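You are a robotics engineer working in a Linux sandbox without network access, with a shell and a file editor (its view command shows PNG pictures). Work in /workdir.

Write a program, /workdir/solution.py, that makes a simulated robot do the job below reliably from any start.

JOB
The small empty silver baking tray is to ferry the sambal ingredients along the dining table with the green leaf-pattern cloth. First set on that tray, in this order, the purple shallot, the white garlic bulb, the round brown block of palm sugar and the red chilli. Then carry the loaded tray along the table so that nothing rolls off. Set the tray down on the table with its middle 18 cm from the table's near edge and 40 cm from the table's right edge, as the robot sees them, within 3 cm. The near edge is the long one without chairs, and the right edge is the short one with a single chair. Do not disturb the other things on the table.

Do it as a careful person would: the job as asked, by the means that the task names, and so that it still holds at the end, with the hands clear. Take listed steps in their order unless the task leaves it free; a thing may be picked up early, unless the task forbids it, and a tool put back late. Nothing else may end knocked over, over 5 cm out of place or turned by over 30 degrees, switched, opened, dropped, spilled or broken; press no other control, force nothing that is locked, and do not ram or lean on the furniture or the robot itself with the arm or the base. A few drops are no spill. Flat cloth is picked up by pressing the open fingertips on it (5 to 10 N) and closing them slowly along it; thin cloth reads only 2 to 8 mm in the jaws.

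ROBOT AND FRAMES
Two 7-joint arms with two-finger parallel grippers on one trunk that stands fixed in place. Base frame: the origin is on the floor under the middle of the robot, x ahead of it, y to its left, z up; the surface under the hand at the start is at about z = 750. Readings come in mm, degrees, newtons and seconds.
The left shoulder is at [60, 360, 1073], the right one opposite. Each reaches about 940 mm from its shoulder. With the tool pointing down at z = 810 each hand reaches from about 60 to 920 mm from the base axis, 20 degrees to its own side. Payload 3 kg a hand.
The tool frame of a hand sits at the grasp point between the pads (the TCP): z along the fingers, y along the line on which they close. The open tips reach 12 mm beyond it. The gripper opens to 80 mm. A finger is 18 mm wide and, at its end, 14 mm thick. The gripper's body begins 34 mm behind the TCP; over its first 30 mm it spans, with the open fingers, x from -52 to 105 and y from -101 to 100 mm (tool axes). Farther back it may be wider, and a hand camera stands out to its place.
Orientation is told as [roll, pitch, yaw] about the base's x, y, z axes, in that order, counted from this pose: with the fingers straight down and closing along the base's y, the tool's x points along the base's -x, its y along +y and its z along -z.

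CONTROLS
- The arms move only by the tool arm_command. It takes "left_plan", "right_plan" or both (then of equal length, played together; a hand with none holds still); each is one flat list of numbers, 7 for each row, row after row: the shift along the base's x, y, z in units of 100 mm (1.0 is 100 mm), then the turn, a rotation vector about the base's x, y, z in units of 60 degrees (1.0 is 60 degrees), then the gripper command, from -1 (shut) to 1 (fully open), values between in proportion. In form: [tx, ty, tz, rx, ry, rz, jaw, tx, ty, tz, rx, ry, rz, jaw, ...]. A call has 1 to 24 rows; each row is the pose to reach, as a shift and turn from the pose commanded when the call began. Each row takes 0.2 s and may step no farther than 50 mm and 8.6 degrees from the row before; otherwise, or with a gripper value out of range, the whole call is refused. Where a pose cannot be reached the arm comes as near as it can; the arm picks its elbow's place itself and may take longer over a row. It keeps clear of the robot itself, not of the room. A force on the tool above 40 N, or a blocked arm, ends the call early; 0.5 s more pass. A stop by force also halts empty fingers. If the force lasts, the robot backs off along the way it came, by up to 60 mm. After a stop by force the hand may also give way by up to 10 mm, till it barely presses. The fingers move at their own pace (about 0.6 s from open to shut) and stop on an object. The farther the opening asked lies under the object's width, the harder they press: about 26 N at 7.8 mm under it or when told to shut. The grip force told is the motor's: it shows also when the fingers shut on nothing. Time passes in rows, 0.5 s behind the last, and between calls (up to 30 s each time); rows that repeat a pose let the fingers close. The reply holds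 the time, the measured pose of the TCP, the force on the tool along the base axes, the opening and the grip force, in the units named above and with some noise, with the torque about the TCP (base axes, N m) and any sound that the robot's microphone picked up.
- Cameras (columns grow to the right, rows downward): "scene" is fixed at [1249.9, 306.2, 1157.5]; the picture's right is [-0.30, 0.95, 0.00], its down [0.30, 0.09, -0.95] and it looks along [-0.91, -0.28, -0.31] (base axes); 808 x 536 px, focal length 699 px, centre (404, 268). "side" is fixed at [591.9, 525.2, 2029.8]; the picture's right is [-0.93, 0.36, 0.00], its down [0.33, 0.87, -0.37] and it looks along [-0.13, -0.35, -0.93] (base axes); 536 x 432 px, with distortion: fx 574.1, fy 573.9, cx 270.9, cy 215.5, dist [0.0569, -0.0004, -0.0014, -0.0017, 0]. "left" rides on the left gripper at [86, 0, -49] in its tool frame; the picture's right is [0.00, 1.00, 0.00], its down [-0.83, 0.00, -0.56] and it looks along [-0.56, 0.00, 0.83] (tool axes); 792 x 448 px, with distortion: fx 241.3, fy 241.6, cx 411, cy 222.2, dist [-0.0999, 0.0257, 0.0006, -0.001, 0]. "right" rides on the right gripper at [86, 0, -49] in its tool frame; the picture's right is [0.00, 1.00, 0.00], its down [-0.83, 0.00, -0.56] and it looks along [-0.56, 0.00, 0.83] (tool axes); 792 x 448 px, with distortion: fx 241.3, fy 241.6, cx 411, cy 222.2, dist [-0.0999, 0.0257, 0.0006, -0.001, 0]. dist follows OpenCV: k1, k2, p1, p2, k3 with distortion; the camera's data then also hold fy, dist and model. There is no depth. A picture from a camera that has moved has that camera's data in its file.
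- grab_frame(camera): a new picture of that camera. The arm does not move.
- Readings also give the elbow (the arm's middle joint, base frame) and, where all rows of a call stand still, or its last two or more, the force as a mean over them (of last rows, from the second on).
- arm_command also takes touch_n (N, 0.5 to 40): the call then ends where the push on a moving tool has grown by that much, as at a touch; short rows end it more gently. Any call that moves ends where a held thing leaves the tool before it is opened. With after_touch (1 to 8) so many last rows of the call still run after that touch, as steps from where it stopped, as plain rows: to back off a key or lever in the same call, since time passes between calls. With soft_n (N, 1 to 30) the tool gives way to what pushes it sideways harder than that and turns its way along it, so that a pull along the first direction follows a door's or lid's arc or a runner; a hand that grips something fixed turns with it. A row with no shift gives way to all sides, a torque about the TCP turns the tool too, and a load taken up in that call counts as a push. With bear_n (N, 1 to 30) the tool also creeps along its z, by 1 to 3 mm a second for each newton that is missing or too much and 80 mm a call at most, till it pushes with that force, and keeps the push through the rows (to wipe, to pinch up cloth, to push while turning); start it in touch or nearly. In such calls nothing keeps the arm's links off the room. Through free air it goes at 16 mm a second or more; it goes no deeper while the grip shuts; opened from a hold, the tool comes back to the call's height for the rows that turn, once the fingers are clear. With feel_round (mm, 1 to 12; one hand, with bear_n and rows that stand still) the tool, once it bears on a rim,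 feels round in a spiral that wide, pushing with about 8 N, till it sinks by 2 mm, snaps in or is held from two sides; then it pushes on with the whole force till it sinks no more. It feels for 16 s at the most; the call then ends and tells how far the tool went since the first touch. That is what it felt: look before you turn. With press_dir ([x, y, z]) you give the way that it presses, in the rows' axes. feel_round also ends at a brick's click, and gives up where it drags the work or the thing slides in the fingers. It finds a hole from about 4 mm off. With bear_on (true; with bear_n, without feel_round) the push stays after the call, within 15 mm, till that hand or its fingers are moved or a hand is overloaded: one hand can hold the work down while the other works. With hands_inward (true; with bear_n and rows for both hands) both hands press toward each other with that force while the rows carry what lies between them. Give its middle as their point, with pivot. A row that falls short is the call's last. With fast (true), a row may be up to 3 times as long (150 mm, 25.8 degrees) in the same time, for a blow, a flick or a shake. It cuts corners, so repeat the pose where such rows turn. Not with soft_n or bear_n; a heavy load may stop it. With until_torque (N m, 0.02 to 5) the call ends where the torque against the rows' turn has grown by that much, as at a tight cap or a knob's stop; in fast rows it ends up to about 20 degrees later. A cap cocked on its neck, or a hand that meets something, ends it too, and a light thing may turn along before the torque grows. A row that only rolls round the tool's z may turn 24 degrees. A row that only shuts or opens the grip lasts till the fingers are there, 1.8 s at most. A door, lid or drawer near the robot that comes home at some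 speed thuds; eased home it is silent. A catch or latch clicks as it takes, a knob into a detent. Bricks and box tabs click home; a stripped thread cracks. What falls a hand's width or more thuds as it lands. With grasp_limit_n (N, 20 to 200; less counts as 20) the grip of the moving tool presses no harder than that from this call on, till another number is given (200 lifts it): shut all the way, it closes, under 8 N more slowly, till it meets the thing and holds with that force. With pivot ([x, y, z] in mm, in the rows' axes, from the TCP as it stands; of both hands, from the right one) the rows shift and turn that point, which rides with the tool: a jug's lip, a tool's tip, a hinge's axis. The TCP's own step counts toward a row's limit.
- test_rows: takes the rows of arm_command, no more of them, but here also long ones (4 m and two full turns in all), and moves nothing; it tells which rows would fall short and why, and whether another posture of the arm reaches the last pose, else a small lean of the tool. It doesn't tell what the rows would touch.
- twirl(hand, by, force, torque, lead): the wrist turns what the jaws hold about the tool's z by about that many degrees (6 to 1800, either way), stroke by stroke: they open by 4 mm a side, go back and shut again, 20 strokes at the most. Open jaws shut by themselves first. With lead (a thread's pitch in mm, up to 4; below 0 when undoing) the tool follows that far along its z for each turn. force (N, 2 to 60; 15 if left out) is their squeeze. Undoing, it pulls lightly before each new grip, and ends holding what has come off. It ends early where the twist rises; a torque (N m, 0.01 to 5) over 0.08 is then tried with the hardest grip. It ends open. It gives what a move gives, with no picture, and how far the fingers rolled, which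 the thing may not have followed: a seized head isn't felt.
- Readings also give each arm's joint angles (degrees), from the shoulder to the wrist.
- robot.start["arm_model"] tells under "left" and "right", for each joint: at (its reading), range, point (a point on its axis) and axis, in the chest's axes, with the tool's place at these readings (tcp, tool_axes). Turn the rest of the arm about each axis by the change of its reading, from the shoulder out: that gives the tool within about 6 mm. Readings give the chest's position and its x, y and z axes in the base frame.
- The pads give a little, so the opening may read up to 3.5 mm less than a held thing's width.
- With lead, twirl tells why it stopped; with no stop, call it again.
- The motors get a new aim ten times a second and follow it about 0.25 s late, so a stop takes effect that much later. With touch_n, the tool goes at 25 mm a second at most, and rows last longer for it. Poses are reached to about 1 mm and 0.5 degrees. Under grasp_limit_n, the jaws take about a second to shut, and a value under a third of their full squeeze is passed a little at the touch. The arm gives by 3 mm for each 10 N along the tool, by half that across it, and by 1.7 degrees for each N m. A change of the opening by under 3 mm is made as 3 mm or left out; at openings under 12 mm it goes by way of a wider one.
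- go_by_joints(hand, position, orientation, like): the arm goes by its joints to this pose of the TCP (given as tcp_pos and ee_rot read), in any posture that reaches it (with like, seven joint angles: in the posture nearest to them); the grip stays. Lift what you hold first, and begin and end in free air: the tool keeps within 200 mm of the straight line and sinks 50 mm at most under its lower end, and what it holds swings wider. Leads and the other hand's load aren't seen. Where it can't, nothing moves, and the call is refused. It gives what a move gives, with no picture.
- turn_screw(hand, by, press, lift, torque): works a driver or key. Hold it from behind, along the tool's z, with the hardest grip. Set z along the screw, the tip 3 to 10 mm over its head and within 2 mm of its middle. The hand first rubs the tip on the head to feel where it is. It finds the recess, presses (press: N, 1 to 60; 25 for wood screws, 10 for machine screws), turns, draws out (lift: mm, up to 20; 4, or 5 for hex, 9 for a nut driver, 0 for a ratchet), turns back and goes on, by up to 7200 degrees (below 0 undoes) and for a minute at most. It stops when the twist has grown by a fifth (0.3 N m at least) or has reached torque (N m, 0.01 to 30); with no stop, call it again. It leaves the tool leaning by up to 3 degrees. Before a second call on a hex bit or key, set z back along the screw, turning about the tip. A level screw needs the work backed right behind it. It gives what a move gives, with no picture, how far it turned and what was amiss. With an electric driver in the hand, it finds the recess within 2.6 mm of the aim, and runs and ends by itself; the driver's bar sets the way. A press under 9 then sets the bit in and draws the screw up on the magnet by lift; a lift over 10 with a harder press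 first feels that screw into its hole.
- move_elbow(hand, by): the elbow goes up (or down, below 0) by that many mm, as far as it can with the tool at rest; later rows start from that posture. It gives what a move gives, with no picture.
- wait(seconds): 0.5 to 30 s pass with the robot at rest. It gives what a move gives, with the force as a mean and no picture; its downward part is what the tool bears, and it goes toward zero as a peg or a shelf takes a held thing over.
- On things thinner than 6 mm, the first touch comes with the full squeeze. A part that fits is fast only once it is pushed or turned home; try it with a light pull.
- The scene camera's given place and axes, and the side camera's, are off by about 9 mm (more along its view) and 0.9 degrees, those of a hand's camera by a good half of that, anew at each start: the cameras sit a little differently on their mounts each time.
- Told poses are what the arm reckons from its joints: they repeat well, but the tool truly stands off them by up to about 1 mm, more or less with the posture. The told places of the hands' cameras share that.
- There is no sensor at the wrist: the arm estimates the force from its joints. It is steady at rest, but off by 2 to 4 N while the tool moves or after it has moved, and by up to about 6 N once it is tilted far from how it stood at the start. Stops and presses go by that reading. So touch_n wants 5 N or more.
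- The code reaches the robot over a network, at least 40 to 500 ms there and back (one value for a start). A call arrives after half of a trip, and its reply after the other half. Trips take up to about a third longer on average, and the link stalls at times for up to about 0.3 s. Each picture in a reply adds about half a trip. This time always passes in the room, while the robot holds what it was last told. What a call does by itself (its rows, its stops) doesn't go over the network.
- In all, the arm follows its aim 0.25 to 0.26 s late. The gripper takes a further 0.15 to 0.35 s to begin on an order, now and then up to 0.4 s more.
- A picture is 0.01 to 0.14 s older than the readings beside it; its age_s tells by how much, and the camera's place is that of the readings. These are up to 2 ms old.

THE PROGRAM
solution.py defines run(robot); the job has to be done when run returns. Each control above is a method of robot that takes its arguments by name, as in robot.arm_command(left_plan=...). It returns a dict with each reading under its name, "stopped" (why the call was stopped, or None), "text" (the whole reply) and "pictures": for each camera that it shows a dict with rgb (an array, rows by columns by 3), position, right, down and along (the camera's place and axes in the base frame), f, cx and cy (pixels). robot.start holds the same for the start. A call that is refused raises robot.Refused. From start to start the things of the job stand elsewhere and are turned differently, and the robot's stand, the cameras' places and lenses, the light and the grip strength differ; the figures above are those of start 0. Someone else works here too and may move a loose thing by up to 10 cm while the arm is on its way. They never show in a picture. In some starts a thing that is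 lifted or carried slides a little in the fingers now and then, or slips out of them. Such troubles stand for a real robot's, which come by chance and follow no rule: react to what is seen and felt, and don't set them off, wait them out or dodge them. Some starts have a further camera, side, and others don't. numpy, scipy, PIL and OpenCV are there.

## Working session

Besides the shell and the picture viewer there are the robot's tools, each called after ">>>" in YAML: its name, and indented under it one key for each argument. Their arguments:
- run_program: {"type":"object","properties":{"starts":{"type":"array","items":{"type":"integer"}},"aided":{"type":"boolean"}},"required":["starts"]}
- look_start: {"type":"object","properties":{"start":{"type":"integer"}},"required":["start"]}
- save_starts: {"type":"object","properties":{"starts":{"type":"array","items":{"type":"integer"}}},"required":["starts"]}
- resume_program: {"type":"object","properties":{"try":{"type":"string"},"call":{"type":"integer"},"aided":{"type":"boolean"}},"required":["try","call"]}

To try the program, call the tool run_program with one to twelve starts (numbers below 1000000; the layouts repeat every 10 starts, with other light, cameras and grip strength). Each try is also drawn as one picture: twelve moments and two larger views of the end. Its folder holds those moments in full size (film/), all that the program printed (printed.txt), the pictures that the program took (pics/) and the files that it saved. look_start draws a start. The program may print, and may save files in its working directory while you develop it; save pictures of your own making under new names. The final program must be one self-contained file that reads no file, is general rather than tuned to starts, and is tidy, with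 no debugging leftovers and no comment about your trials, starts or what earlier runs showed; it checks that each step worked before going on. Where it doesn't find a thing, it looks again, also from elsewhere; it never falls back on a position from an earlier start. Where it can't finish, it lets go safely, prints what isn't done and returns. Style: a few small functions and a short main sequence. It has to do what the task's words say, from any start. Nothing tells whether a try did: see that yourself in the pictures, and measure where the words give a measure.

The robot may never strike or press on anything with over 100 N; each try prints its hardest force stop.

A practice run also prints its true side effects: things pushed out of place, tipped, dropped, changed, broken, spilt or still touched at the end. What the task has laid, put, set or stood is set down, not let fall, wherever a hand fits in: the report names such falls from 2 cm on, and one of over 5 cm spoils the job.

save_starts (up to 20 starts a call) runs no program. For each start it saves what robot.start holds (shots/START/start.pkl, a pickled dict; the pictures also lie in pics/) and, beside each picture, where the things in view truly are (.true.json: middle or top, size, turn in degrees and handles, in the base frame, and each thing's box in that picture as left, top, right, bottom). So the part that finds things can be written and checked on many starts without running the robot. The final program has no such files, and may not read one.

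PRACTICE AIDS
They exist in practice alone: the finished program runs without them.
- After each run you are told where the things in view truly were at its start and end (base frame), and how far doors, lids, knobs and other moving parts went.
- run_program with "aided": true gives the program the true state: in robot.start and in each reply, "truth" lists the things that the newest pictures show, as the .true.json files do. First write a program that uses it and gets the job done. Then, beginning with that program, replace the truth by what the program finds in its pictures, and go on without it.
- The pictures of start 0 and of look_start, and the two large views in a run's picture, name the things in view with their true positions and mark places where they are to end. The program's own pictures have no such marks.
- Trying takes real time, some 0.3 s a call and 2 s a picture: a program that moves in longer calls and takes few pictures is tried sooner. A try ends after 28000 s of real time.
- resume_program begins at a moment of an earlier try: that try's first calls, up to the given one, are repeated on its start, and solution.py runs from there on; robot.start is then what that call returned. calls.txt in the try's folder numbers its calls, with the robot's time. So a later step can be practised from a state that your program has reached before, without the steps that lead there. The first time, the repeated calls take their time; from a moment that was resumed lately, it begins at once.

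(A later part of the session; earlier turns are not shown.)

```bash
cd /workdir; mkdir -p dev; cat > dev/summ.py <<'E'
import json,pickle,sys
for s in range(20):
    d=pickle.load(open(f'shots/{s}/start.pkl','rb'))
    T={}
    for c in d['pictures']:
        for t in json.load(open(f'shots/{s}/pics/000_{c}.true.json'))['things']:
            T[(t['name'],'top' in t, tuple(t.get('centre',t.get('top'))))]=t
    print('---',s,d['left_tcp_pos'],d['right_tcp_pos'],d['left_ee_rot'],d['right_ee_rot'],list(d['pictures']), d['chest position'])
    for c,p in d['pictures'].items(): print('   ',c,p['rgb'].shape,p['position'],p['f'],p['cx'],p['cy'],p.get('dist'))
    for k,t in T.items():
        if t['name'] in('shallot','garlic bulb','palm sugar block','chilli','cake tin','dining table','melamine plate'):
            print('   ',t['name'],t.get('centre',t.get('top')),t['size'],t['yaw'],t.get('tilt'))
E
python3 dev/summ.py
```

```text
--- 0 [506.5, 257.6, 994.6] [606.0, -287.8, 991.8] [0.0, 0.0, 0.0] [0.0, 0.1, 0.1] ['scene', 'right', 'left', 'side'] [0.0, -0.1, 1073.1]
    scene (536, 808, 3) [1249.9  306.2 1157.5] 698.7 404.0 268.0 None
    right (448, 792, 3) [ 520.2 -286.9 1040. ] 241.3 411.0 222.2 [-0.0999  0.0257  0.0006 -0.001   0.    ]
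    left (448, 792, 3) [ 420.7  258.1 1043.7] 241.3 411.0 222.2 [-0.0999  0.0257  0.0006 -0.001   0.    ]
    side (432, 536, 3) [ 591.9  525.2 2029.8] 574.1 270.9 215.5 [ 0.0569 -0.0004 -0.0014 -0.0017  0.    ]
    shallot [540.0, -33.0, 770.0] [34.0, 30.0, 40.0] -61.0 0
    cake tin [493.0, 358.0, 754.0] [192.0, 152.0] -90.0 None
    garlic bulb [655.0, -44.0, 774.0] [50.0, 50.0, 48.0] 148.0 0
    palm sugar block [573.0, 110.0, 772.0] [60.0, 60.0, 45.0] 137.0 0
    chilli [478.0, -249.0, 758.0] [105.0, 22.0, 16.0] 11.0 0
    cake tin [493.0, 358.0, 761.0] [200.0, 160.0, 22.0] -90.0 0
    dining table [850.0, 73.0, 750.0] [1315.0, 760.0] -90.0 None
    melamine plate [800.0, 80.0, 761.0] [200.0, 190.0, 23.0] -90.0 0
--- 1 [508.9, 131.3, 986.8] [548.8, -310.1, 1009.7] [0.0, 0.0, 0.0] [-0.1, 0.0, 0.1] ['scene', 'right', 'left', 'side'] [-0.0, 0.1, 1072.9]
    scene (536, 808, 3) [ 393.  -785.8 1032.6] 736.3 404.0 268.0 None
    right (448, 792, 3) [ 463.7 -310.  1057.8] 241.3 411.0 222.2 [-0.0999  0.0257  0.0006 -0.001   0.    ]
    left (448, 792, 3) [ 423.5  131.1 1035.6] 241.3 411.0 222.2 [-0.0999  0.0257  0.0006 -0.001   0.    ]
    side (432, 536, 3) [ 454.  -193.4 1667.2] 563.1 270.9 215.5 [ 0.0569 -0.0004 -0.0014 -0.0017  0.    ]
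    shallot [601.0, 106.0, 770.0] [34.0, 30.0, 40.0] -159.0 0
    cake tin [471.0, 142.0, 754.0] [192.0, 152.0] -90.0 None
    garlic bulb [500.0, -170.0, 774.0] [50.0, 50.0, 48.0] -32.0 0
    palm sugar block [603.0, -18.0, 772.0] [60.0, 60.0, 45.0] -17.0 0
    chilli [435.0, -85.0, 758.0] [105.0, 22.0, 16.0] 17.0 0
    cake tin [471.0, 142.0, 761.0] [200.0, 160.0, 22.0] -90.0 0
    dining table [800.0, 73.0, 750.0] [1315.0, 760.0] -90.0 None
    melamine plate [750.0, 80.0, 761.0] [200.0, 190.0, 23.0] -90.0 0
--- 2 [557.1, 221.7, 1076.7] [560.2, -273.3, 1083.6] [0.0, 0.0, 0.0] [0.0, 0.0, 0.0] ['scene', 'right', 'left', 'side'] [-0.0, -0.0, 1073.2]
    scene (536, 808, 3) [1065.8 -624.4 1069.1] 736.3 404.0 268.0 None
    right (448, 792, 3) [ 474.6 -272.  1131.4] 241.3 411.0 222.2 [-0.0999  0.0257  0.0006 -0.001   0.    ]
    left (448, 792, 3) [ 471.5  222.  1125.5] 241.3 411.0 222.2 [-0.0999  0.0257  0.0006 -0.001   0.    ]
    side (432, 536, 3) [ 465.3  -52.  1713.2] 499.8 270.9 215.5 [ 0.0569 -0.0004 -0.0014 -0.0017  0.    ]
    shallot [525.0, 3.0, 770.0] [34.0, 30.0, 40.0] -77.0 0
    cake tin [578.0, 142.0, 754.0] [192.0, 152.0] -90.0 None
    garlic bulb [589.0, -8.0, 774.0] [50.0, 50.0, 48.0] -180.0 0
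    palm sugar block [828.0, -133.0, 772.0] [60.0, 60.0, 45.0] 153.0 0
    chilli [665.0, -220.0, 758.0] [105.0, 22.0, 16.0] 70.0 0
    cake tin [578.0, 142.0, 761.0] [200.0, 160.0, 22.0] -90.0 0
    dining table [900.0, 72.0, 750.0] [1315.0, 760.0] -90.0 None
--- 3 [521.0, 116.0, 1084.2] [525.0, -317.3, 999.7] [0.0, -0.1, 0.0] [0.0, 0.0, 0.1] ['scene', 'right', 'left', 'side'] [0.0, 0.2, 1073.1]
    scene (536, 808, 3) [ 144.5  621.6 1028.1] 711.3 404.0 268.0 None
    right (448, 792, 3) [ 439.2 -318.1 1047.9] 241.3 411.0 222.2 [-0.0999  0.0257  0.0006 -0.001   0.    ]
    left (448, 792, 3) [ 435.3  115.8 1133.2] 241.3 411.0 222.2 [-0.0999  0.0257  0.0006 -0.001   0.    ]
    side (432, 536, 3) [ 373.8 -122.5 1666.7] 515.1 270.9 215.5 [ 0.0569 -0.0004 -0.0014 -0.0017  0.    ]
    shallot [589.0, -102.0, 770.0] [34.0, 30.0, 40.0] 59.0 0
    cake tin [537.0, 120.0, 754.0] [192.0, 152.0] -90.0 None
    garlic bulb [467.0, -197.0, 774.0] [50.0, 50.0, 48.0] 79.0 0
    palm sugar block [681.0, -106.0, 772.0] [60.0, 60.0, 45.0] -106.0 0
    chilli [603.0, -205.0, 758.0] [105.0, 22.0, 16.0] 152.0 0
    cake tin [537.0, 120.0, 761.0] [200.0, 160.0, 22.0] -90.0 0
    dining table [850.0, 72.0, 750.0] [1315.0, 760.0] -90.0 None
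    melamine plate [800.0, 80.0, 761.0] [200.0, 190.0, 23.0] -90.0 0
--- 4 [535.9, 80.6, 983.6] [510.5, -421.0, 989.2] [0.0, 0.0, -0.1] [0.0, 0.0, 0.0] ['scene', 'right', 'left', 'side'] [0.0, 0.0, 1073.0]
    scene (536, 808, 3) [1231.3  274.7 1239.1] 733.4 404.0 268.0 None
    right (448, 792, 3) [ 423.5 -421.4 1037.3] 241.3 411.0 222.2 [-0.0999  0.0257  0.0006 -0.001   0.    ]
    left (448, 792, 3) [ 449.1   80.8 1032.4] 241.3 411.0 222.2 [-0.0999  0.0257  0.0006 -0.001   0.    ]
    side (432, 536, 3) [ 698.9  252.5 1725.8] 448.6 270.9 215.5 [ 0.0569 -0.0004 -0.0014 -0.0017  0.    ]
    shallot [521.0, -78.0, 770.0] [34.0, 30.0, 40.0] 93.0 0
    cake tin [504.0, 293.0, 754.0] [192.0, 152.0] -90.0 None
    garlic bulb [600.0, -312.0, 774.0] [50.0, 50.0, 48.0] 120.0 0
    palm sugar block [520.0, -178.0, 772.0] [60.0, 60.0, 45.0] 67.0 0
    chilli [635.0, -88.0, 758.0] [105.0, 22.0, 16.0] 50.0 0
    cake tin [504.0, 293.0, 761.0] [200.0, 160.0, 22.0] -90.0 0
    dining table [850.0, 22.0, 750.0] [1315.0, 760.0] -90.0 None
    melamine plate [800.0, 30.0, 761.0] [200.0, 190.0, 23.0] -90.0 0
--- 5 [588.3, 198.5, 1005.3] [513.0, -279.8, 1050.2] [0.0, 0.0, 0.0] [0.2, -0.2, 0.0] ['scene', 'right', 'left', 'side'] [0.1, 0.1, 1073.0]
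    scene (536, 808, 3) [ 853.2  791.6 1065. ] 736.3 404.0 268.0 None
    right (448, 792, 3) [ 426.2 -280.6 1098.2] 241.3 411.0 222.2 [-0.0999  0.0257  0.0006 -0.001   0.    ]
    left (448, 792, 3) [ 502.1  198.4 1054.4] 241.3 411.0 222.2 [-0.0999  0.0257  0.0006 -0.001   0.    ]
    side (432, 536, 3) [ 868.9  216.6 2061.6] 574.1 270.9 215.5 [ 0.0569 -0.0004 -0.0014 -0.0017  0.    ]
    shallot [572.0, 29.0, 770.0] [34.0, 30.0, 40.0] -78.0 0
    cake tin [489.0, 323.0, 754.0] [192.0, 152.0] -90.0 None
    garlic bulb [513.0, -338.0, 774.0] [50.0, 50.0, 48.0] -138.0 0
    palm sugar block [600.0, 151.0, 772.0] [60.0, 60.0, 45.0] -163.0 0
    chilli [654.0, -25.0, 758.0] [105.0, 22.0, 16.0] -83.0 0
    cake tin [489.0, 323.0, 761.0] [200.0, 160.0, 22.0] -90.0 0
    dining table [850.0, 22.0, 750.0] [1315.0, 760.0] -90.0 None
    melamine plate [800.0, 30.0, 761.0] [200.0, 190.0, 23.0] -90.0 0
--- 6 [571.6, 213.4, 1037.0] [521.2, -233.5, 1053.5] [0.0, 0.0, 0.0] [0.0, 0.0, -0.2] ['scene', 'right', 'left', 'side'] [-0.2, 0.1, 1073.1]
    scene (536, 808, 3) [ 194.6  700.4 1165.2] 663.7 404.0 268.0 None
    right (448, 792, 3) [ 435.4 -234.3 1101.4] 241.3 411.0 222.2 [-0.0999  0.0257  0.0006 -0.001   0.    ]
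    left (448, 792, 3) [ 485.7  213.  1085.8] 241.3 411.0 222.2 [-0.0999  0.0257  0.0006 -0.001   0.    ]
    side (432, 536, 3) [ 517.5 -154.3 1713.9] 542.5 270.9 215.5 [ 0.0569 -0.0004 -0.0014 -0.0017  0.    ]
    shallot [629.0, 135.0, 770.0] [34.0, 30.0, 40.0] 171.0 0
    cake tin [497.0, 178.0, 754.0] [192.0, 152.0] -90.0 None
    garlic bulb [617.0, 1.0, 774.0] [50.0, 50.0, 48.0] 101.0 0
    palm sugar block [611.0, -218.0, 772.0] [60.0, 60.0, 45.0] -44.0 0
    chilli [766.0, -129.0, 758.0] [105.0, 22.0, 16.0] 150.0 0
    cake tin [497.0, 178.0, 761.0] [200.0, 160.0, 22.0] -90.0 0
    dining table [850.0, 72.0, 750.0] [1315.0, 760.0] -90.0 None
    melamine plate [800.0, 80.0, 761.0] [200.0, 190.0, 23.0] -90.0 0
--- 7 [619.2, 241.8, 1019.7] [636.0, -258.1, 988.8] [0.0, 0.0, 0.0] [0.0, 0.0, 0.0] ['scene', 'right', 'left', 'side'] [-0.0, -0.0, 1073.0]
    scene (536, 808, 3) [  96.2  820.  1106.2] 689.5 404.0 268.0 None
    right (448, 792, 3) [ 547.5 -258.2 1034.7] 241.3 411.0 222.2 [-0.0999  0.0257  0.0006 -0.001   0.    ]
    left (448, 792, 3) [ 533.8  241.5 1068.7] 241.3 411.0 222.2 [-0.0999  0.0257  0.0006 -0.001   0.    ]
    side (432, 536, 3) [ 687.4 -155.7 1718.2] 387.2 270.9 215.5 [ 0.0569 -0.0004 -0.0014 -0.0017  0.    ]
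    shallot [484.0, 204.0, 770.0] [34.0, 30.0, 40.0] -137.0 0
    cake tin [512.0, 343.0, 754.0] [192.0, 152.0] -90.0 None
    garlic bulb [573.0, -202.0, 774.0] [50.0, 50.0, 48.0] 95.0 0
    palm sugar block [476.0, 31.0, 772.0] [60.0, 60.0, 45.0] -109.0 0
    chilli [730.0, -109.0, 758.0] [105.0, 22.0, 16.0] -137.0 0
    cake tin [512.0, 343.0, 761.0] [200.0, 160.0, 22.0] -90.0 0
    dining table [800.0, 72.0, 750.0] [1315.0, 760.0] -90.0 None
    melamine plate [750.0, 80.0, 761.0] [200.0, 190.0, 23.0] -90.0 0
--- 8 [552.6, 132.1, 995.7] [486.9, -325.1, 1083.4] [0.0, 0.0, 0.0] [0.0, 0.0, 0.0] ['scene', 'right', 'left', 'side'] [-0.1, -0.2, 1073.1]
    scene (536, 808, 3) [ 181.1  675.8 1176.4] 647.7 404.0 268.0 None
    right (448, 792, 3) [ 401.6 -326.  1131.3] 241.3 411.0 222.2 [-0.0999  0.0257  0.0006 -0.001   0.    ]
    left (448, 792, 3) [ 466.9  131.5 1044.5] 241.3 411.0 222.2 [-0.0999  0.0257  0.0006 -0.001   0.    ]
    side (432, 536, 3) [ 116.8    7.1 1659.5] 554.7 270.9 215.5 [ 0.0569 -0.0004 -0.0014 -0.0017  0.    ]
    shallot [440.0, -167.0, 770.0] [34.0, 30.0, 40.0] -11.0 0
    cake tin [509.0, 172.0, 754.0] [192.0, 152.0] -90.0 None
    garlic bulb [505.0, -168.0, 774.0] [50.0, 50.0, 48.0] 9.0 0
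    palm sugar block [623.0, -83.0, 772.0] [60.0, 60.0, 45.0] 177.0 0
    chilli [497.0, -303.0, 758.0] [105.0, 22.0, 16.0] 91.0 0
    cake tin [509.0, 172.0, 761.0] [200.0, 160.0, 22.0] -90.0 0
    dining table [800.0, 73.0, 750.0] [1315.0, 760.0] -90.0 None
    melamine plate [750.0, 80.0, 761.0] [200.0, 190.0, 23.0] -90.0 0
--- 9 [604.7, 245.8, 1067.9] [558.1, -236.7, 1080.2] [0.0, 0.0, 0.0] [0.0, 0.1, 0.0] ['scene', 'right', 'left', 'side'] [-0.2, 0.1, 1072.9]
    scene (536, 808, 3) [ 216.7 -727.7 1057.9] 736.3 404.0 268.0 None
    right (448, 792, 3) [ 471.4 -237.2 1128.7] 241.3 411.0 222.2 [-0.0999  0.0257  0.0006 -0.001   0.    ]
    left (448, 792, 3) [ 518.   245.3 1116.6] 241.3 411.0 222.2 [-0.0999  0.0257  0.0006 -0.001   0.    ]
    side (432, 536, 3) [ 306.6  -22.3 1773.6] 532.2 270.9 215.5 [ 0.0569 -0.0004 -0.0014 -0.0017  0.    ]
    shallot [524.0, 160.0, 770.0] [34.0, 30.0, 40.0] -67.0 0
    cake tin [451.0, 341.0, 754.0] [192.0, 152.0] -90.0 None
    garlic bulb [533.0, -37.0, 774.0] [50.0, 50.0, 48.0] -41.0 0
    palm sugar block [538.0, 56.0, 772.0] [60.0, 60.0, 45.0] 125.0 0
    chilli [634.0, -173.0, 758.0] [105.0, 22.0, 16.0] -104.0 0
    cake tin [451.0, 341.0, 761.0] [200.0, 160.0, 22.0] -90.0 0
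    dining table [800.0, 122.0, 750.0] [1315.0, 760.0] -90.0 None
    melamine plate [750.0, 130.0, 761.0] [200.0, 190.0, 23.0] -90.0 0
--- 10 [564.5, 251.4, 1029.3] [481.1, -213.7, 1054.8] [0.0, 0.0, 0.0] [0.0, 0.0, 0.0] ['scene', 'right', 'left', 'side'] [0.0, 0.1, 1073.1]
    scene (536, 808, 3) [  98.   769.7 1259.1] 597.0 404.0 268.0 None
    right (448, 792, 3) [ 394.9 -214.7 1103.2] 241.3 411.0 222.2 [-0.0999  0.0257  0.0006 -0.001   0.    ]
    left (448, 792, 3) [ 478.5  251.3 1078. ] 241.3 411.0 222.2 [-0.0999  0.0257  0.0006 -0.001   0.    ]
    side (432, 536, 3) [ 665.4  441.6 2043.9] 574.1 270.9 215.5 [ 0.0569 -0.0004 -0.0014 -0.0017  0.    ]
    shallot [540.0, -33.0, 770.0] [34.0, 30.0, 40.0] -61.0 0
    cake tin [493.0, 358.0, 754.0] [192.0, 152.0] -90.0 None
    garlic bulb [655.0, -44.0, 774.0] [50.0, 50.0, 48.0] 148.0 0
    palm sugar block [573.0, 110.0, 772.0] [60.0, 60.0, 45.0] 137.0 0
    chilli [478.0, -249.0, 758.0] [105.0, 22.0, 16.0] 11.0 0
    cake tin [493.0, 358.0, 761.0] [200.0, 160.0, 22.0] -90.0 0
    dining table [850.0, 72.0, 750.0] [1315.0, 760.0] -90.0 None
    melamine plate [800.0, 80.0, 761.0] [200.0, 190.0, 23.0] -90.0 0
--- 11 [556.3, 234.2, 1021.7] [577.3, -299.1, 1055.0] [0.0, 0.0, 0.0] [-0.1, -0.1, 0.0] ['scene', 'right', 'left', 'side'] [0.1, -0.2, 1073.1]
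    scene (536, 808, 3) [1139.9  135.9 1179.4] 736.3 404.0 268.0 None
    right (448, 792, 3) [ 490.7 -298.3 1102.9] 241.3 411.0 222.2 [-0.0999  0.0257  0.0006 -0.001   0.    ]
    left (448, 792, 3) [ 470.2  234.5 1071. ] 241.3 411.0 222.2 [-0.0999  0.0257  0.0006 -0.001   0.    ]
    side (432, 536, 3) [ 345.   -51.8 1690.5] 524.6 270.9 215.5 [ 0.0569 -0.0004 -0.0014 -0.0017  0.    ]
    shallot [601.0, 106.0, 770.0] [34.0, 30.0, 40.0] -159.0 0
    cake tin [471.0, 142.0, 754.0] [192.0, 152.0] -90.0 None
    garlic bulb [500.0, -170.0, 774.0] [50.0, 50.0, 48.0] -32.0 0
    palm sugar block [603.0, -18.0, 772.0] [60.0, 60.0, 45.0] -17.0 0
    chilli [435.0, -85.0, 758.0] [105.0, 22.0, 16.0] 17.0 0
    cake tin [471.0, 142.0, 761.0] [200.0, 160.0, 22.0] -90.0 0
    dining table [800.0, 72.0, 750.0] [1315.0, 760.0] -90.0 None
    melamine plate [750.0, 80.0, 761.0] [200.0, 190.0, 23.0] -90.0 0
--- 12 [570.7, 213.0, 999.1] [578.8, -360.1, 1020.0] [0.0, 0.0, 0.0] [0.0, 0.0, 0.0] ['scene', 'right', 'left', 'side'] [-0.2, 0.0, 1073.0]
    scene (536, 808, 3) [1533.4 -516.2 1323.1] 736.3 404.0 268.0 None
    right (448, 792, 3) [ 492.8 -361.3 1068.1] 241.3 411.0 222.2 [-0.0999  0.0257  0.0006 -0.001   0.    ]
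    left (448, 792, 3) [ 484.4  212.4 1048.1] 241.3 411.0 222.2 [-0.0999  0.0257  0.0006 -0.001   0.    ]
    side (432, 536, 3) [ 442.9 -104.9 1698.8] 492.0 270.9 215.5 [ 0.0569 -0.0004 -0.0014 -0.0017  0.    ]
    shallot [525.0, 3.0, 770.0] [34.0, 30.0, 40.0] -77.0 0
    cake tin [578.0, 142.0, 754.0] [192.0, 152.0] -90.0 None
    garlic bulb [589.0, -8.0, 774.0] [50.0, 50.0, 48.0] -180.0 0
    palm sugar block [828.0, -133.0, 772.0] [60.0, 60.0, 45.0] 153.0 0
    chilli [665.0, -220.0, 758.0] [105.0, 22.0, 16.0] 70.0 0
    cake tin [578.0, 142.0, 761.0] [200.0, 160.0, 22.0] -90.0 0
    dining table [900.0, 72.0, 750.0] [1315.0, 760.0] -90.0 None
    melamine plate [850.0, 80.0, 761.0] [200.0, 190.0, 23.0] -90.0 0
--- 13 [569.6, 141.9, 1046.8] [550.3, -347.2, 991.8] [0.0, 0.0, 0.0] [0.0, 0.0, 0.0] ['scene', 'right', 'left', 'side'] [0.0, 0.1, 1072.8]
    scene (536, 808, 3) [ 259.6  635.4 1152.4] 648.5 404.0 268.0 None
    right (448, 792, 3) [ 462.  -348.  1038.9] 241.3 411.0 222.2 [-0.0999  0.0257  0.0006 -0.001   0.    ]
    left (448, 792, 3) [ 484.6  141.9 1093.4] 241.3 411.0 222.2 [-0.0999  0.0257  0.0006 -0.001   0.    ]
    side (432, 536, 3) [ 275.4  -66.9 1663.8] 452.4 270.9 215.5 [ 0.0569 -0.0004 -0.0014 -0.0017  0.    ]
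    shallot [589.0, -102.0, 770.0] [34.0, 30.0, 40.0] 59.0 0
    cake tin [537.0, 120.0, 754.0] [192.0, 152.0] -90.0 None
    garlic bulb [467.0, -197.0, 774.0] [50.0, 50.0, 48.0] 79.0 0
    palm sugar block [681.0, -106.0, 772.0] [60.0, 60.0, 45.0] -106.0 0
    chilli [603.0, -205.0, 758.0] [105.0, 22.0, 16.0] 152.0 0
    cake tin [537.0, 120.0, 761.0] [200.0, 160.0, 22.0] -90.0 0
    dining table [850.0, 72.0, 750.0] [1315.0, 760.0] -90.0 None
    melamine plate [800.0, 80.0, 761.0] [200.0, 190.0, 23.0] -90.0 0
--- 14 [660.4, 129.9, 1000.7] [536.8, -393.8, 1035.2] [0.0, 0.0, -0.1] [0.0, 0.0, 0.0] ['scene', 'right', 'left', 'side'] [-0.0, 0.0, 1073.0]
    scene (536, 808, 3) [ 423.2  852.8 1052.6] 694.5 404.0 268.0 None
    right (448, 792, 3) [ 450.2 -394.3 1083.5] 241.3 411.0 222.2 [-0.0999  0.0257  0.0006 -0.001   0.    ]
    left (448, 792, 3) [ 574.1  129.7 1049.7] 241.3 411.0 222.2 [-0.0999  0.0257  0.0006 -0.001   0.    ]
    side (432, 536, 3) [ 661.1  158.4 1750.7] 483.1 270.9 215.5 [ 0.0569 -0.0004 -0.0014 -0.0017  0.    ]
    shallot [521.0, -78.0, 770.0] [34.0, 30.0, 40.0] 93.0 0
    cake tin [504.0, 293.0, 754.0] [192.0, 152.0] -90.0 None
    garlic bulb [600.0, -312.0, 774.0] [50.0, 50.0, 48.0] 120.0 0
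    palm sugar block [520.0, -178.0, 772.0] [60.0, 60.0, 45.0] 67.0 0
    chilli [635.0, -88.0, 758.0] [105.0, 22.0, 16.0] 50.0 0
    cake tin [504.0, 293.0, 761.0] [200.0, 160.0, 22.0] -90.0 0
    dining table [850.0, 22.0, 750.0] [1315.0, 760.0] -90.0 None
    melamine plate [800.0, 30.0, 761.0] [200.0, 190.0, 23.0] -90.0 0
--- 15 [584.8, 269.1, 1063.4] [500.3, -253.0, 1031.2] [0.0, 0.0, 0.0] [0.0, 0.0, 0.0] ['scene', 'right', 'left', 'side'] [0.0, 0.0, 1072.9]
    scene (536, 808, 3) [ 698.1  854.2 1063.1] 725.4 404.0 268.0 None
    right (448, 792, 3) [ 413.3 -254.  1078.5] 241.3 411.0 222.2 [-0.0999  0.0257  0.0006 -0.001   0.    ]
    left (448, 792, 3) [ 498.2  268.7 1112.3] 241.3 411.0 222.2 [-0.0999  0.0257  0.0006 -0.001   0.    ]
    side (432, 536, 3) [ 625.1 -325.1 2086.3] 554.5 270.9 215.5 [ 0.0569 -0.0004 -0.0014 -0.0017  0.    ]
    shallot [572.0, 29.0, 770.0] [34.0, 30.0, 40.0] -78.0 0
    cake tin [489.0, 323.0, 754.0] [192.0, 152.0] -90.0 None
    garlic bulb [513.0, -338.0, 774.0] [50.0, 50.0, 48.0] -138.0 0
    palm sugar block [600.0, 151.0, 772.0] [60.0, 60.0, 45.0] -163.0 0
    chilli [654.0, -25.0, 758.0] [105.0, 22.0, 16.0] -83.0 0
    cake tin [489.0, 323.0, 761.0] [200.0, 160.0, 22.0] -90.0 0
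    dining table [850.0, 22.0, 750.0] [1315.0, 760.0] -90.0 None
--- 16 [598.5, 178.5, 1038.7] [574.9, -240.1, 997.7] [0.0, 0.0, 0.0] [0.0, 0.0, 0.0] ['scene', 'right', 'left', 'side'] [0.2, -0.1, 1073.1]
    scene (536, 808, 3) [ 811.7  719.1 1184.3] 736.3 404.0 268.0 None
    right (448, 792, 3) [ 488.5 -240.8 1045.5] 241.3 411.0 222.2 [-0.0999  0.0257  0.0006 -0.001   0.    ]
    left (448, 792, 3) [ 512.   178.2 1087.7] 241.3 411.0 222.2 [-0.0999  0.0257  0.0006 -0.001   0.    ]
    side (432, 536, 3) [ 711.9 -113.8 1700.8] 396.6 270.9 215.5 [ 0.0569 -0.0004 -0.0014 -0.0017  0.    ]
    shallot [629.0, 135.0, 770.0] [34.0, 30.0, 40.0] 171.0 0
    cake tin [497.0, 178.0, 754.0] [192.0, 152.0] -90.0 None
    garlic bulb [617.0, 1.0, 774.0] [50.0, 50.0, 48.0] 101.0 0
    palm sugar block [611.0, -218.0, 772.0] [60.0, 60.0, 45.0] -44.0 0
    chilli [766.0, -129.0, 758.0] [105.0, 22.0, 16.0] 150.0 0
    cake tin [497.0, 178.0, 761.0] [200.0, 160.0, 22.0] -90.0 0
    dining table [850.0, 72.0, 750.0] [1315.0, 760.0] -90.0 None
    melamine plate [800.0, 80.0, 761.0] [200.0, 190.0, 23.0] -90.0 0
--- 17 [638.3, 210.9, 1030.4] [605.2, -313.5, 1014.5] [0.0, 0.0, 0.0] [0.0, 0.0, 0.0] ['scene', 'right', 'left', 'side'] [0.1, -0.0, 1073.0]
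    scene (536, 808, 3) [ 173.1  814.5 1166.4] 613.1 404.0 268.0 None
    right (448, 792, 3) [ 518.2 -314.4 1062.3] 241.3 411.0 222.2 [-0.0999  0.0257  0.0006 -0.001   0.    ]
    left (448, 792, 3) [ 552.   210.8 1079.5] 241.3 411.0 222.2 [-0.0999  0.0257  0.0006 -0.001   0.    ]
    side (432, 536, 3) [ 169.7  117.4 1708.9] 486.7 270.9 215.5 [ 0.0569 -0.0004 -0.0014 -0.0017  0.    ]
    shallot [484.0, 204.0, 770.0] [34.0, 30.0, 40.0] -137.0 0
    cake tin [512.0, 343.0, 754.0] [192.0, 152.0] -90.0 None
    garlic bulb [573.0, -202.0, 774.0] [50.0, 50.0, 48.0] 95.0 0
    palm sugar block [476.0, 31.0, 772.0] [60.0, 60.0, 45.0] -109.0 0
    chilli [730.0, -109.0, 758.0] [105.0, 22.0, 16.0] -137.0 0
    cake tin [512.0, 343.0, 761.0] [200.0, 160.0, 22.0] -90.0 0
    dining table [800.0, 72.0, 750.0] [1315.0, 760.0] -90.0 None
    melamine plate [750.0, 80.0, 761.0] [200.0, 190.0, 23.0] -90.0 0
--- 18 [621.8, 42.1, 1068.0] [411.4, -314.2, 1073.5] [0.0, -0.1, 0.0] [0.0, -0.1, -0.1] ['scene', 'right', 'left', 'side'] [0.0, 0.2, 1073.1]
    scene (536, 808, 3) [1051.1 -449.7 1205.1] 736.3 404.0 268.0 None
    right (448, 792, 3) [ 324.8 -313.4 1121.5] 241.3 411.0 222.2 [-0.0999  0.0257  0.0006 -0.001   0.    ]
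    left (448, 792, 3) [ 535.6   42.5 1116.6] 241.3 411.0 222.2 [-0.0999  0.0257  0.0006 -0.001   0.    ]
    side (432, 536, 3) [ 483.2 -248.2 1693.4] 415.6 270.9 215.5 [ 0.0569 -0.0004 -0.0014 -0.0017  0.    ]
    shallot [440.0, -167.0, 770.0] [34.0, 30.0, 40.0] -11.0 0
    cake tin [509.0, 172.0, 754.0] [192.0, 152.0] -90.0 None
    garlic bulb [505.0, -168.0, 774.0] [50.0, 50.0, 48.0] 9.0 0
    palm sugar block [623.0, -83.0, 772.0] [60.0, 60.0, 45.0] 177.0 0
    chilli [497.0, -303.0, 758.0] [105.0, 22.0, 16.0] 91.0 0
    cake tin [509.0, 172.0, 761.0] [200.0, 160.0, 22.0] -90.0 0
    dining table [800.0, 72.0, 750.0] [1315.0, 760.0] -90.0 None
    melamine plate [750.0, 80.0, 761.0] [200.0, 190.0, 23.0] -90.0 0
--- 19 [488.9, 244.5, 1035.4] [565.6, -186.3, 982.6] [0.0, 0.1, -0.1] [0.0, 0.0, 0.0] ['scene', 'right', 'left', 'side'] [-0.1, -0.1, 1073.1]
    scene (536, 808, 3) [1270.5  300.2 1047.7] 736.3 404.0 268.0 None
    right (448, 792, 3) [ 480.7 -186.7 1030.5] 241.3 411.0 222.2 [-0.0999  0.0257  0.0006 -0.001   0.    ]
    left (448, 792, 3) [ 403.1  244.5 1084.3] 241.3 411.0 222.2 [-0.0999  0.0257  0.0006 -0.001   0.    ]
    side (432, 536, 3) [ 791.   135.5 2090.3] 574.1 270.9 215.5 [ 0.0569 -0.0004 -0.0014 -0.0017  0.    ]
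    shallot [524.0, 160.0, 770.0] [34.0, 30.0, 40.0] -67.0 0
    cake tin [451.0, 341.0, 754.0] [192.0, 152.0] -90.0 None
    garlic bulb [533.0, -37.0, 774.0] [50.0, 50.0, 48.0] -41.0 0
    palm sugar block [538.0, 56.0, 772.0] [60.0, 60.0, 45.0] 125.0 0
    chilli [634.0, -173.0, 758.0] [105.0, 22.0, 16.0] -104.0 0
    cake tin [451.0, 341.0, 761.0] [200.0, 160.0, 22.0] -90.0 0
    dining table [800.0, 122.0, 750.0] [1315.0, 760.0] -90.0 None
    melamine plate [750.0, 130.0, 761.0] [200.0, 190.0, 23.0] -90.0 0
```

```bash
cd /workdir; cat > dev/mont.py <<'E'
import cv2,numpy as np,sys
def mont(files,cols,out,scale=1):
    ims=[cv2.imread(f) for f in files]
    ims=[cv2.resize(i,None,fx=scale,fy=scale,interpolation=cv2.INTER_AREA) for i in ims]
    H=max(i.shape[0] for i in ims);W=max(i.shape[1] for i in ims)
    rows=(len(ims)+cols-1)//cols
    M=np.zeros((rows*H,cols*W,3),np.uint8)
    for k,i in enumerate(ims):
        r,c=divmod(k,cols);M[r*H:r*H+i.shape[0],c*W:c*W+i.shape[1]]=i
    cv2.imwrite(out,M)
if __name__=='__main__':
    mont(sys.argv[4:],int(sys.argv[2]),sys.argv[1],float(sys.argv[3]))
E
python3 dev/mont.py dev/m1.png 3 0.75 shots/{0,1,2,3,4,5,6,7,8}/pics/000_left.png; python3 dev/mont.py dev/m2.png 3 0.75 shots/{0,1,2,3,4,5,6,7,8}/pics/000_scene.png
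```

```text
(no output)
```

View /workdir/dev/m1.png

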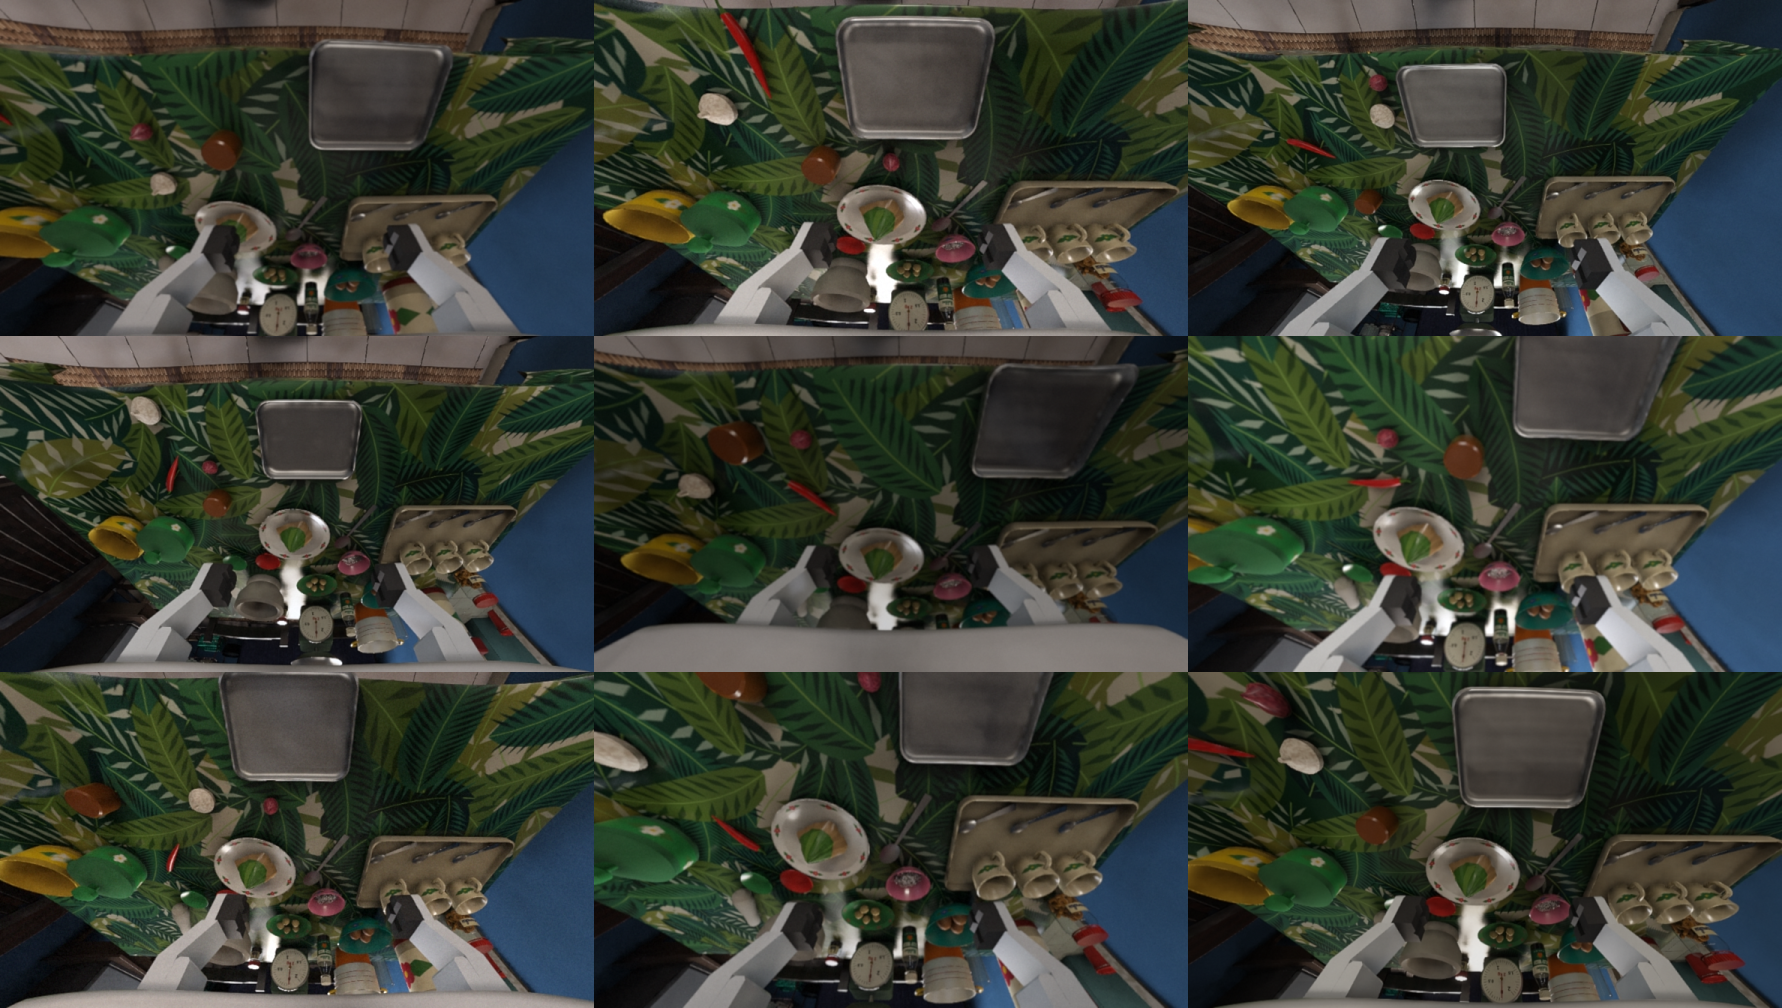

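View /workdir/dev/m2.png

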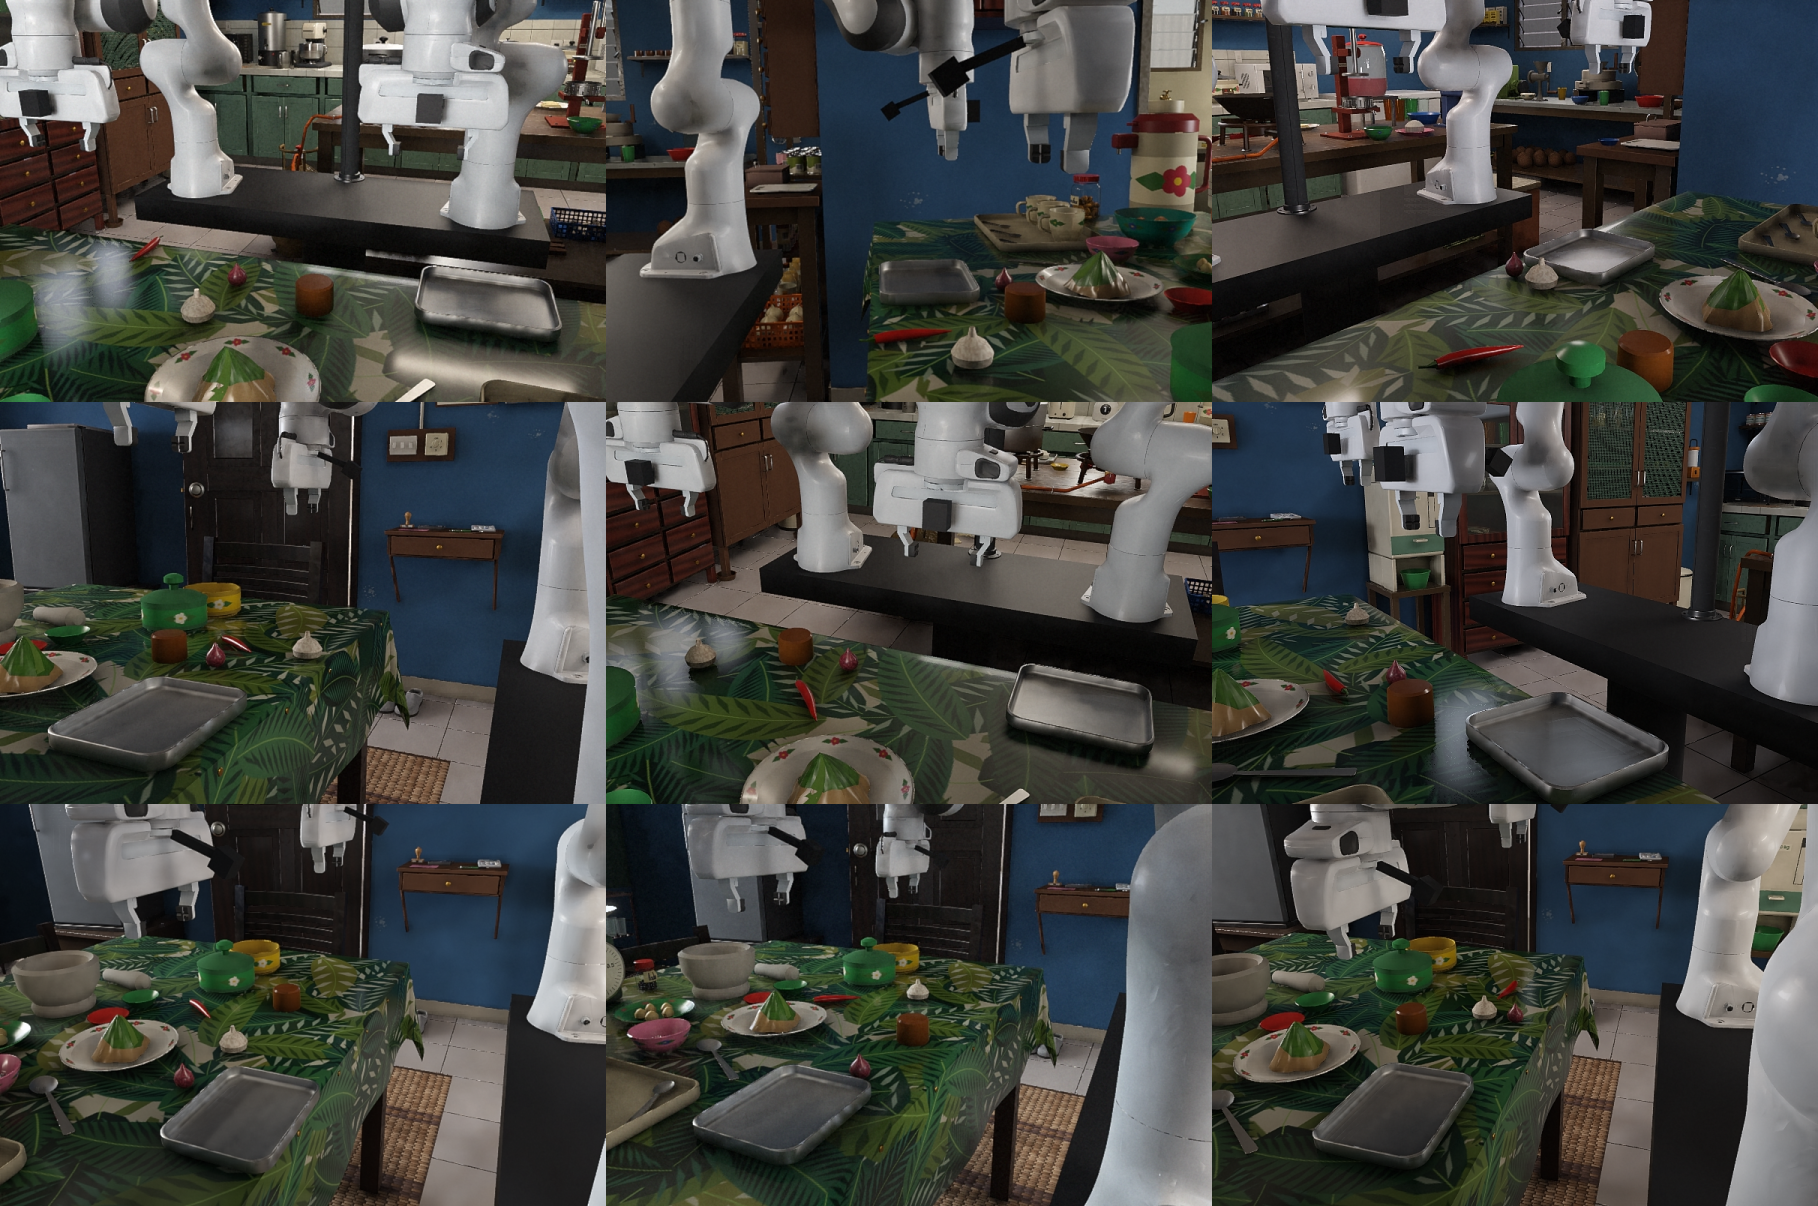

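```bash
cd /workdir; cat > dev/mounts.py <<'E'
import pickle,numpy as np
from scipy.spatial.transform import Rotation as Ro
R0=np.diag([-1.,1,-1])
for s in range(20):
    d=pickle.load(open(f'shots/{s}/start.pkl','rb'))
    o=''
    for h in('left','right'):
        R=Ro.from_euler('xyz',d[h+'_ee_rot'],degrees=True).as_matrix()@R0
        p=d['pictures'][h]
        o+=f" {h} {np.round(R.T@(p['position']-d[h+'_tcp_pos']),1)} al {np.round(R.T@p['along'],3)} r {np.round(R.T@p['right'],3)} mean {p['rgb'].mean((0,1)).round()}"
    print(s,o)
E
python3 dev/mounts.py
```

```text
0  left [ 85.8   0.5 -49.1] al [-0.563  0.001  0.827] r [ 0.     1.    -0.001] mean [55. 58. 49.] right [ 85.9   1.  -48.1] al [-0.563  0.001  0.826] r [-0.     1.    -0.001] mean [69. 73. 59.]
1  left [ 85.4  -0.2 -48.8] al [-0.563 -0.001  0.827] r [0.    1.    0.002] mean [63. 66. 53.] right [ 85.1   0.2 -48.1] al [-0.563 -0.001  0.827] r [-0.     1.     0.001] mean [72. 71. 58.]
2  left [ 85.6   0.3 -48.8] al [-0.564 -0.     0.826] r [0.    1.    0.001] mean [58. 64. 57.] right [ 85.6   1.3 -47.8] al [-0.564 -0.     0.826] r [0. 1. 0.] mean [66. 63. 53.]
3  left [ 85.6  -0.2 -49.1] al [-0.562 -0.     0.827] r [-0.  1.  0.] mean [58. 61. 53.] right [ 85.8  -0.7 -48.2] al [-0.562 -0.001  0.827] r [-0.001  1.     0.   ] mean [65. 61. 49.]
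4  left [ 86.8   0.  -48.8] al [-0.562  0.001  0.827] r [ 0.     1.    -0.001] mean [51. 53. 44.] right [ 87.   -0.4 -48.1] al [-0.562  0.     0.827] r [-0.001  1.    -0.001] mean [64. 63. 52.]
5  left [ 86.2  -0.1 -49.1] al [-0.56   0.003  0.828] r [ 0.002  1.    -0.002] mean [62. 70. 58.] right [ 86.6  -0.6 -48.3] al [-0.56   0.002  0.828] r [ 0.002  1.    -0.001] mean [67. 64. 53.]
6  left [ 85.9  -0.4 -48.8] al [-0.561 -0.001  0.828] r [0.    1.    0.001] mean [62. 67. 56.] right [ 85.8  -1.1 -47.9] al [-0.561 -0.001  0.828] r [0.001 1.    0.002] mean [63. 62. 52.]
7  left [ 85.4  -0.3 -49. ] al [-0.563 -0.     0.826] r [-0.001  1.    -0.001] mean [54. 60. 50.] right [ 88.5  -0.1 -45.9] al [-0.562 -0.     0.827] r [-0.002  1.    -0.001] mean [71. 72. 56.]
8  left [ 85.7  -0.6 -48.8] al [-0.562  0.001  0.827] r [ 0.     1.    -0.001] mean [52. 54. 42.] right [ 85.3  -0.9 -47.9] al [-0.562  0.001  0.827] r [ 0.001  1.    -0.001] mean [62. 61. 52.]
9  left [ 86.7  -0.5 -48.7] al [-0.563 -0.001  0.827] r [-0.003  1.    -0.001] mean [68. 74. 64.] right [ 86.8  -0.5 -48.3] al [-0.563 -0.001  0.826] r [-0.003  1.    -0.   ] mean [62. 58. 46.]
10  left [ 86.   -0.1 -48.7] al [-0.563  0.     0.826] r [-0.  1. -0.] mean [63. 70. 56.] right [ 86.2  -1.  -48.4] al [-0.563  0.     0.827] r [0.001 1.    0.   ] mean [66. 65. 57.]
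11  left [ 86.1   0.3 -49.3] al [-0.563  0.     0.827] r [ 0.  1. -0.] mean [53. 57. 49.] right [ 86.5   0.7 -48.1] al [-0.562  0.     0.827] r [ 0.001  1.    -0.   ] mean [73. 73. 63.]
12  left [ 86.3  -0.6 -49. ] al [-0.562  0.001  0.827] r [-0.     1.    -0.002] mean [67. 72. 62.] right [ 86.   -1.2 -48.1] al [-0.562  0.002  0.827] r [ 0.001  1.    -0.001] mean [65. 65. 54.]
13  left [ 85.    0.  -46.6] al [-0.562 -0.001  0.827] r [-0.     1.     0.001] mean [63. 65. 53.] right [ 88.3  -0.8 -47.1] al [-0.561 -0.     0.828] r [-0.  1.  0.] mean [66. 66. 55.]
14  left [ 86.3  -0.4 -49. ] al [-0.563 -0.001  0.827] r [-0.001  1.     0.   ] mean [57. 63. 51.] right [ 86.6  -0.5 -48.3] al [-0.562 -0.001  0.827] r [-0.001  1.     0.001] mean [71. 69. 54.]
15  left [ 86.6  -0.4 -48.9] al [-0.564 -0.002  0.826] r [-0.002  1.     0.001] mean [59. 65. 57.] right [ 87.   -1.  -47.3] al [-0.564 -0.002  0.826] r [-0.001  1.     0.002] mean [64. 65. 54.]
16  left [ 86.5  -0.3 -49. ] al [-0.561  0.     0.828] r [-0.001  1.    -0.001] mean [68. 74. 60.] right [ 86.4  -0.7 -47.8] al [-0.562  0.     0.827] r [-0.001  1.    -0.001] mean [54. 60. 49.]
17  left [ 86.3  -0.1 -49.1] al [-0.562 -0.001  0.827] r [-0.002  1.     0.   ] mean [59. 68. 58.] right [ 87.   -0.9 -47.8] al [-0.562 -0.001  0.827] r [-0.001  1.     0.   ] mean [67. 68. 56.]
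18  left [ 86.1   0.4 -48.8] al [-0.563  0.     0.826] r [-0.001  1.    -0.001] mean [68. 70. 56.] right [ 86.5   0.6 -48.2] al [-0.562  0.001  0.827] r [ 0.     1.    -0.001] mean [87. 83. 70.]
19  left [ 85.9  -0.1 -48.8] al [-0.564  0.     0.826] r [-0.001  1.    -0.001] mean [66. 72. 62.] right [ 84.9  -0.4 -47.9] al [-0.563 -0.     0.826] r [-0.002  1.    -0.   ] mean [69. 71. 56.]
```

>>> look_start:
  start: 2

```text
time_s: 0.0
left_tcp_pos: [557.1, 221.7, 1076.7]
left_ee_rot: [0.0, 0.0, 0.0]
left_ft_force: [0.0, 0.0, 0.0]
left_ft_torque: [0.0, 0.0, 0.0]
left_opening: 80.0
left_finger_force: 0.0
left_joint angles: [9.7, -5.6, 5.7, 124.3, 0.6, 61.3, 15.0]
left_elbow: [109.0, 342.9, 1395.8]
right_tcp_pos: [560.2, -273.3, 1083.6]
right_ee_rot: [0.0, 0.0, 0.0]
right_ft_force: [0.0, 0.0, 0.0]
right_ft_torque: [0.0, 0.0, 0.0]
right_opening: 80.0
right_finger_force: 0.1
right_joint angles: [4.9, -7.3, 4.8, 125.1, 0.7, 62.2, 9.3]
right_elbow: [99.8, -349.9, 1397.0]
chest position: [-0.0, -0.0, 1073.2]
chest axes: [[1.0, -0.0002, 0.0], [0.0002, 1.0, 0.0], [0.0, 0.0, 1.0]]
pictures: runs/002_start2/pics/000_scene.png, runs/002_start2/pics/000_right.png, runs/002_start2/pics/000_left.png, runs/002_start2/pics/000_side.png
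```

View /workdir/runs/002_start2/pics/000_side.png

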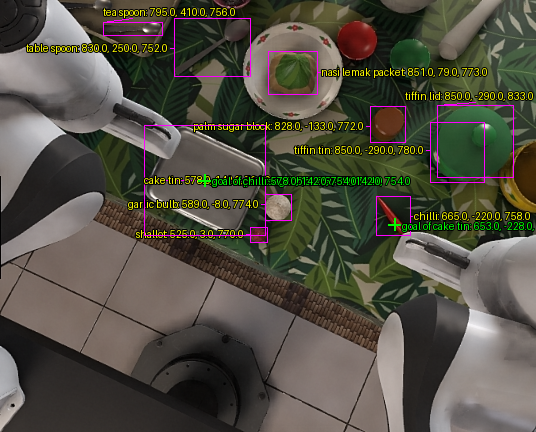

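```bash
cd /workdir; python3 dev/mont.py dev/m1.png 2 1 shots/{4,7}/pics/000_left.png shots/{4,7}/pics/000_right.png
```

```text
(no output)
```

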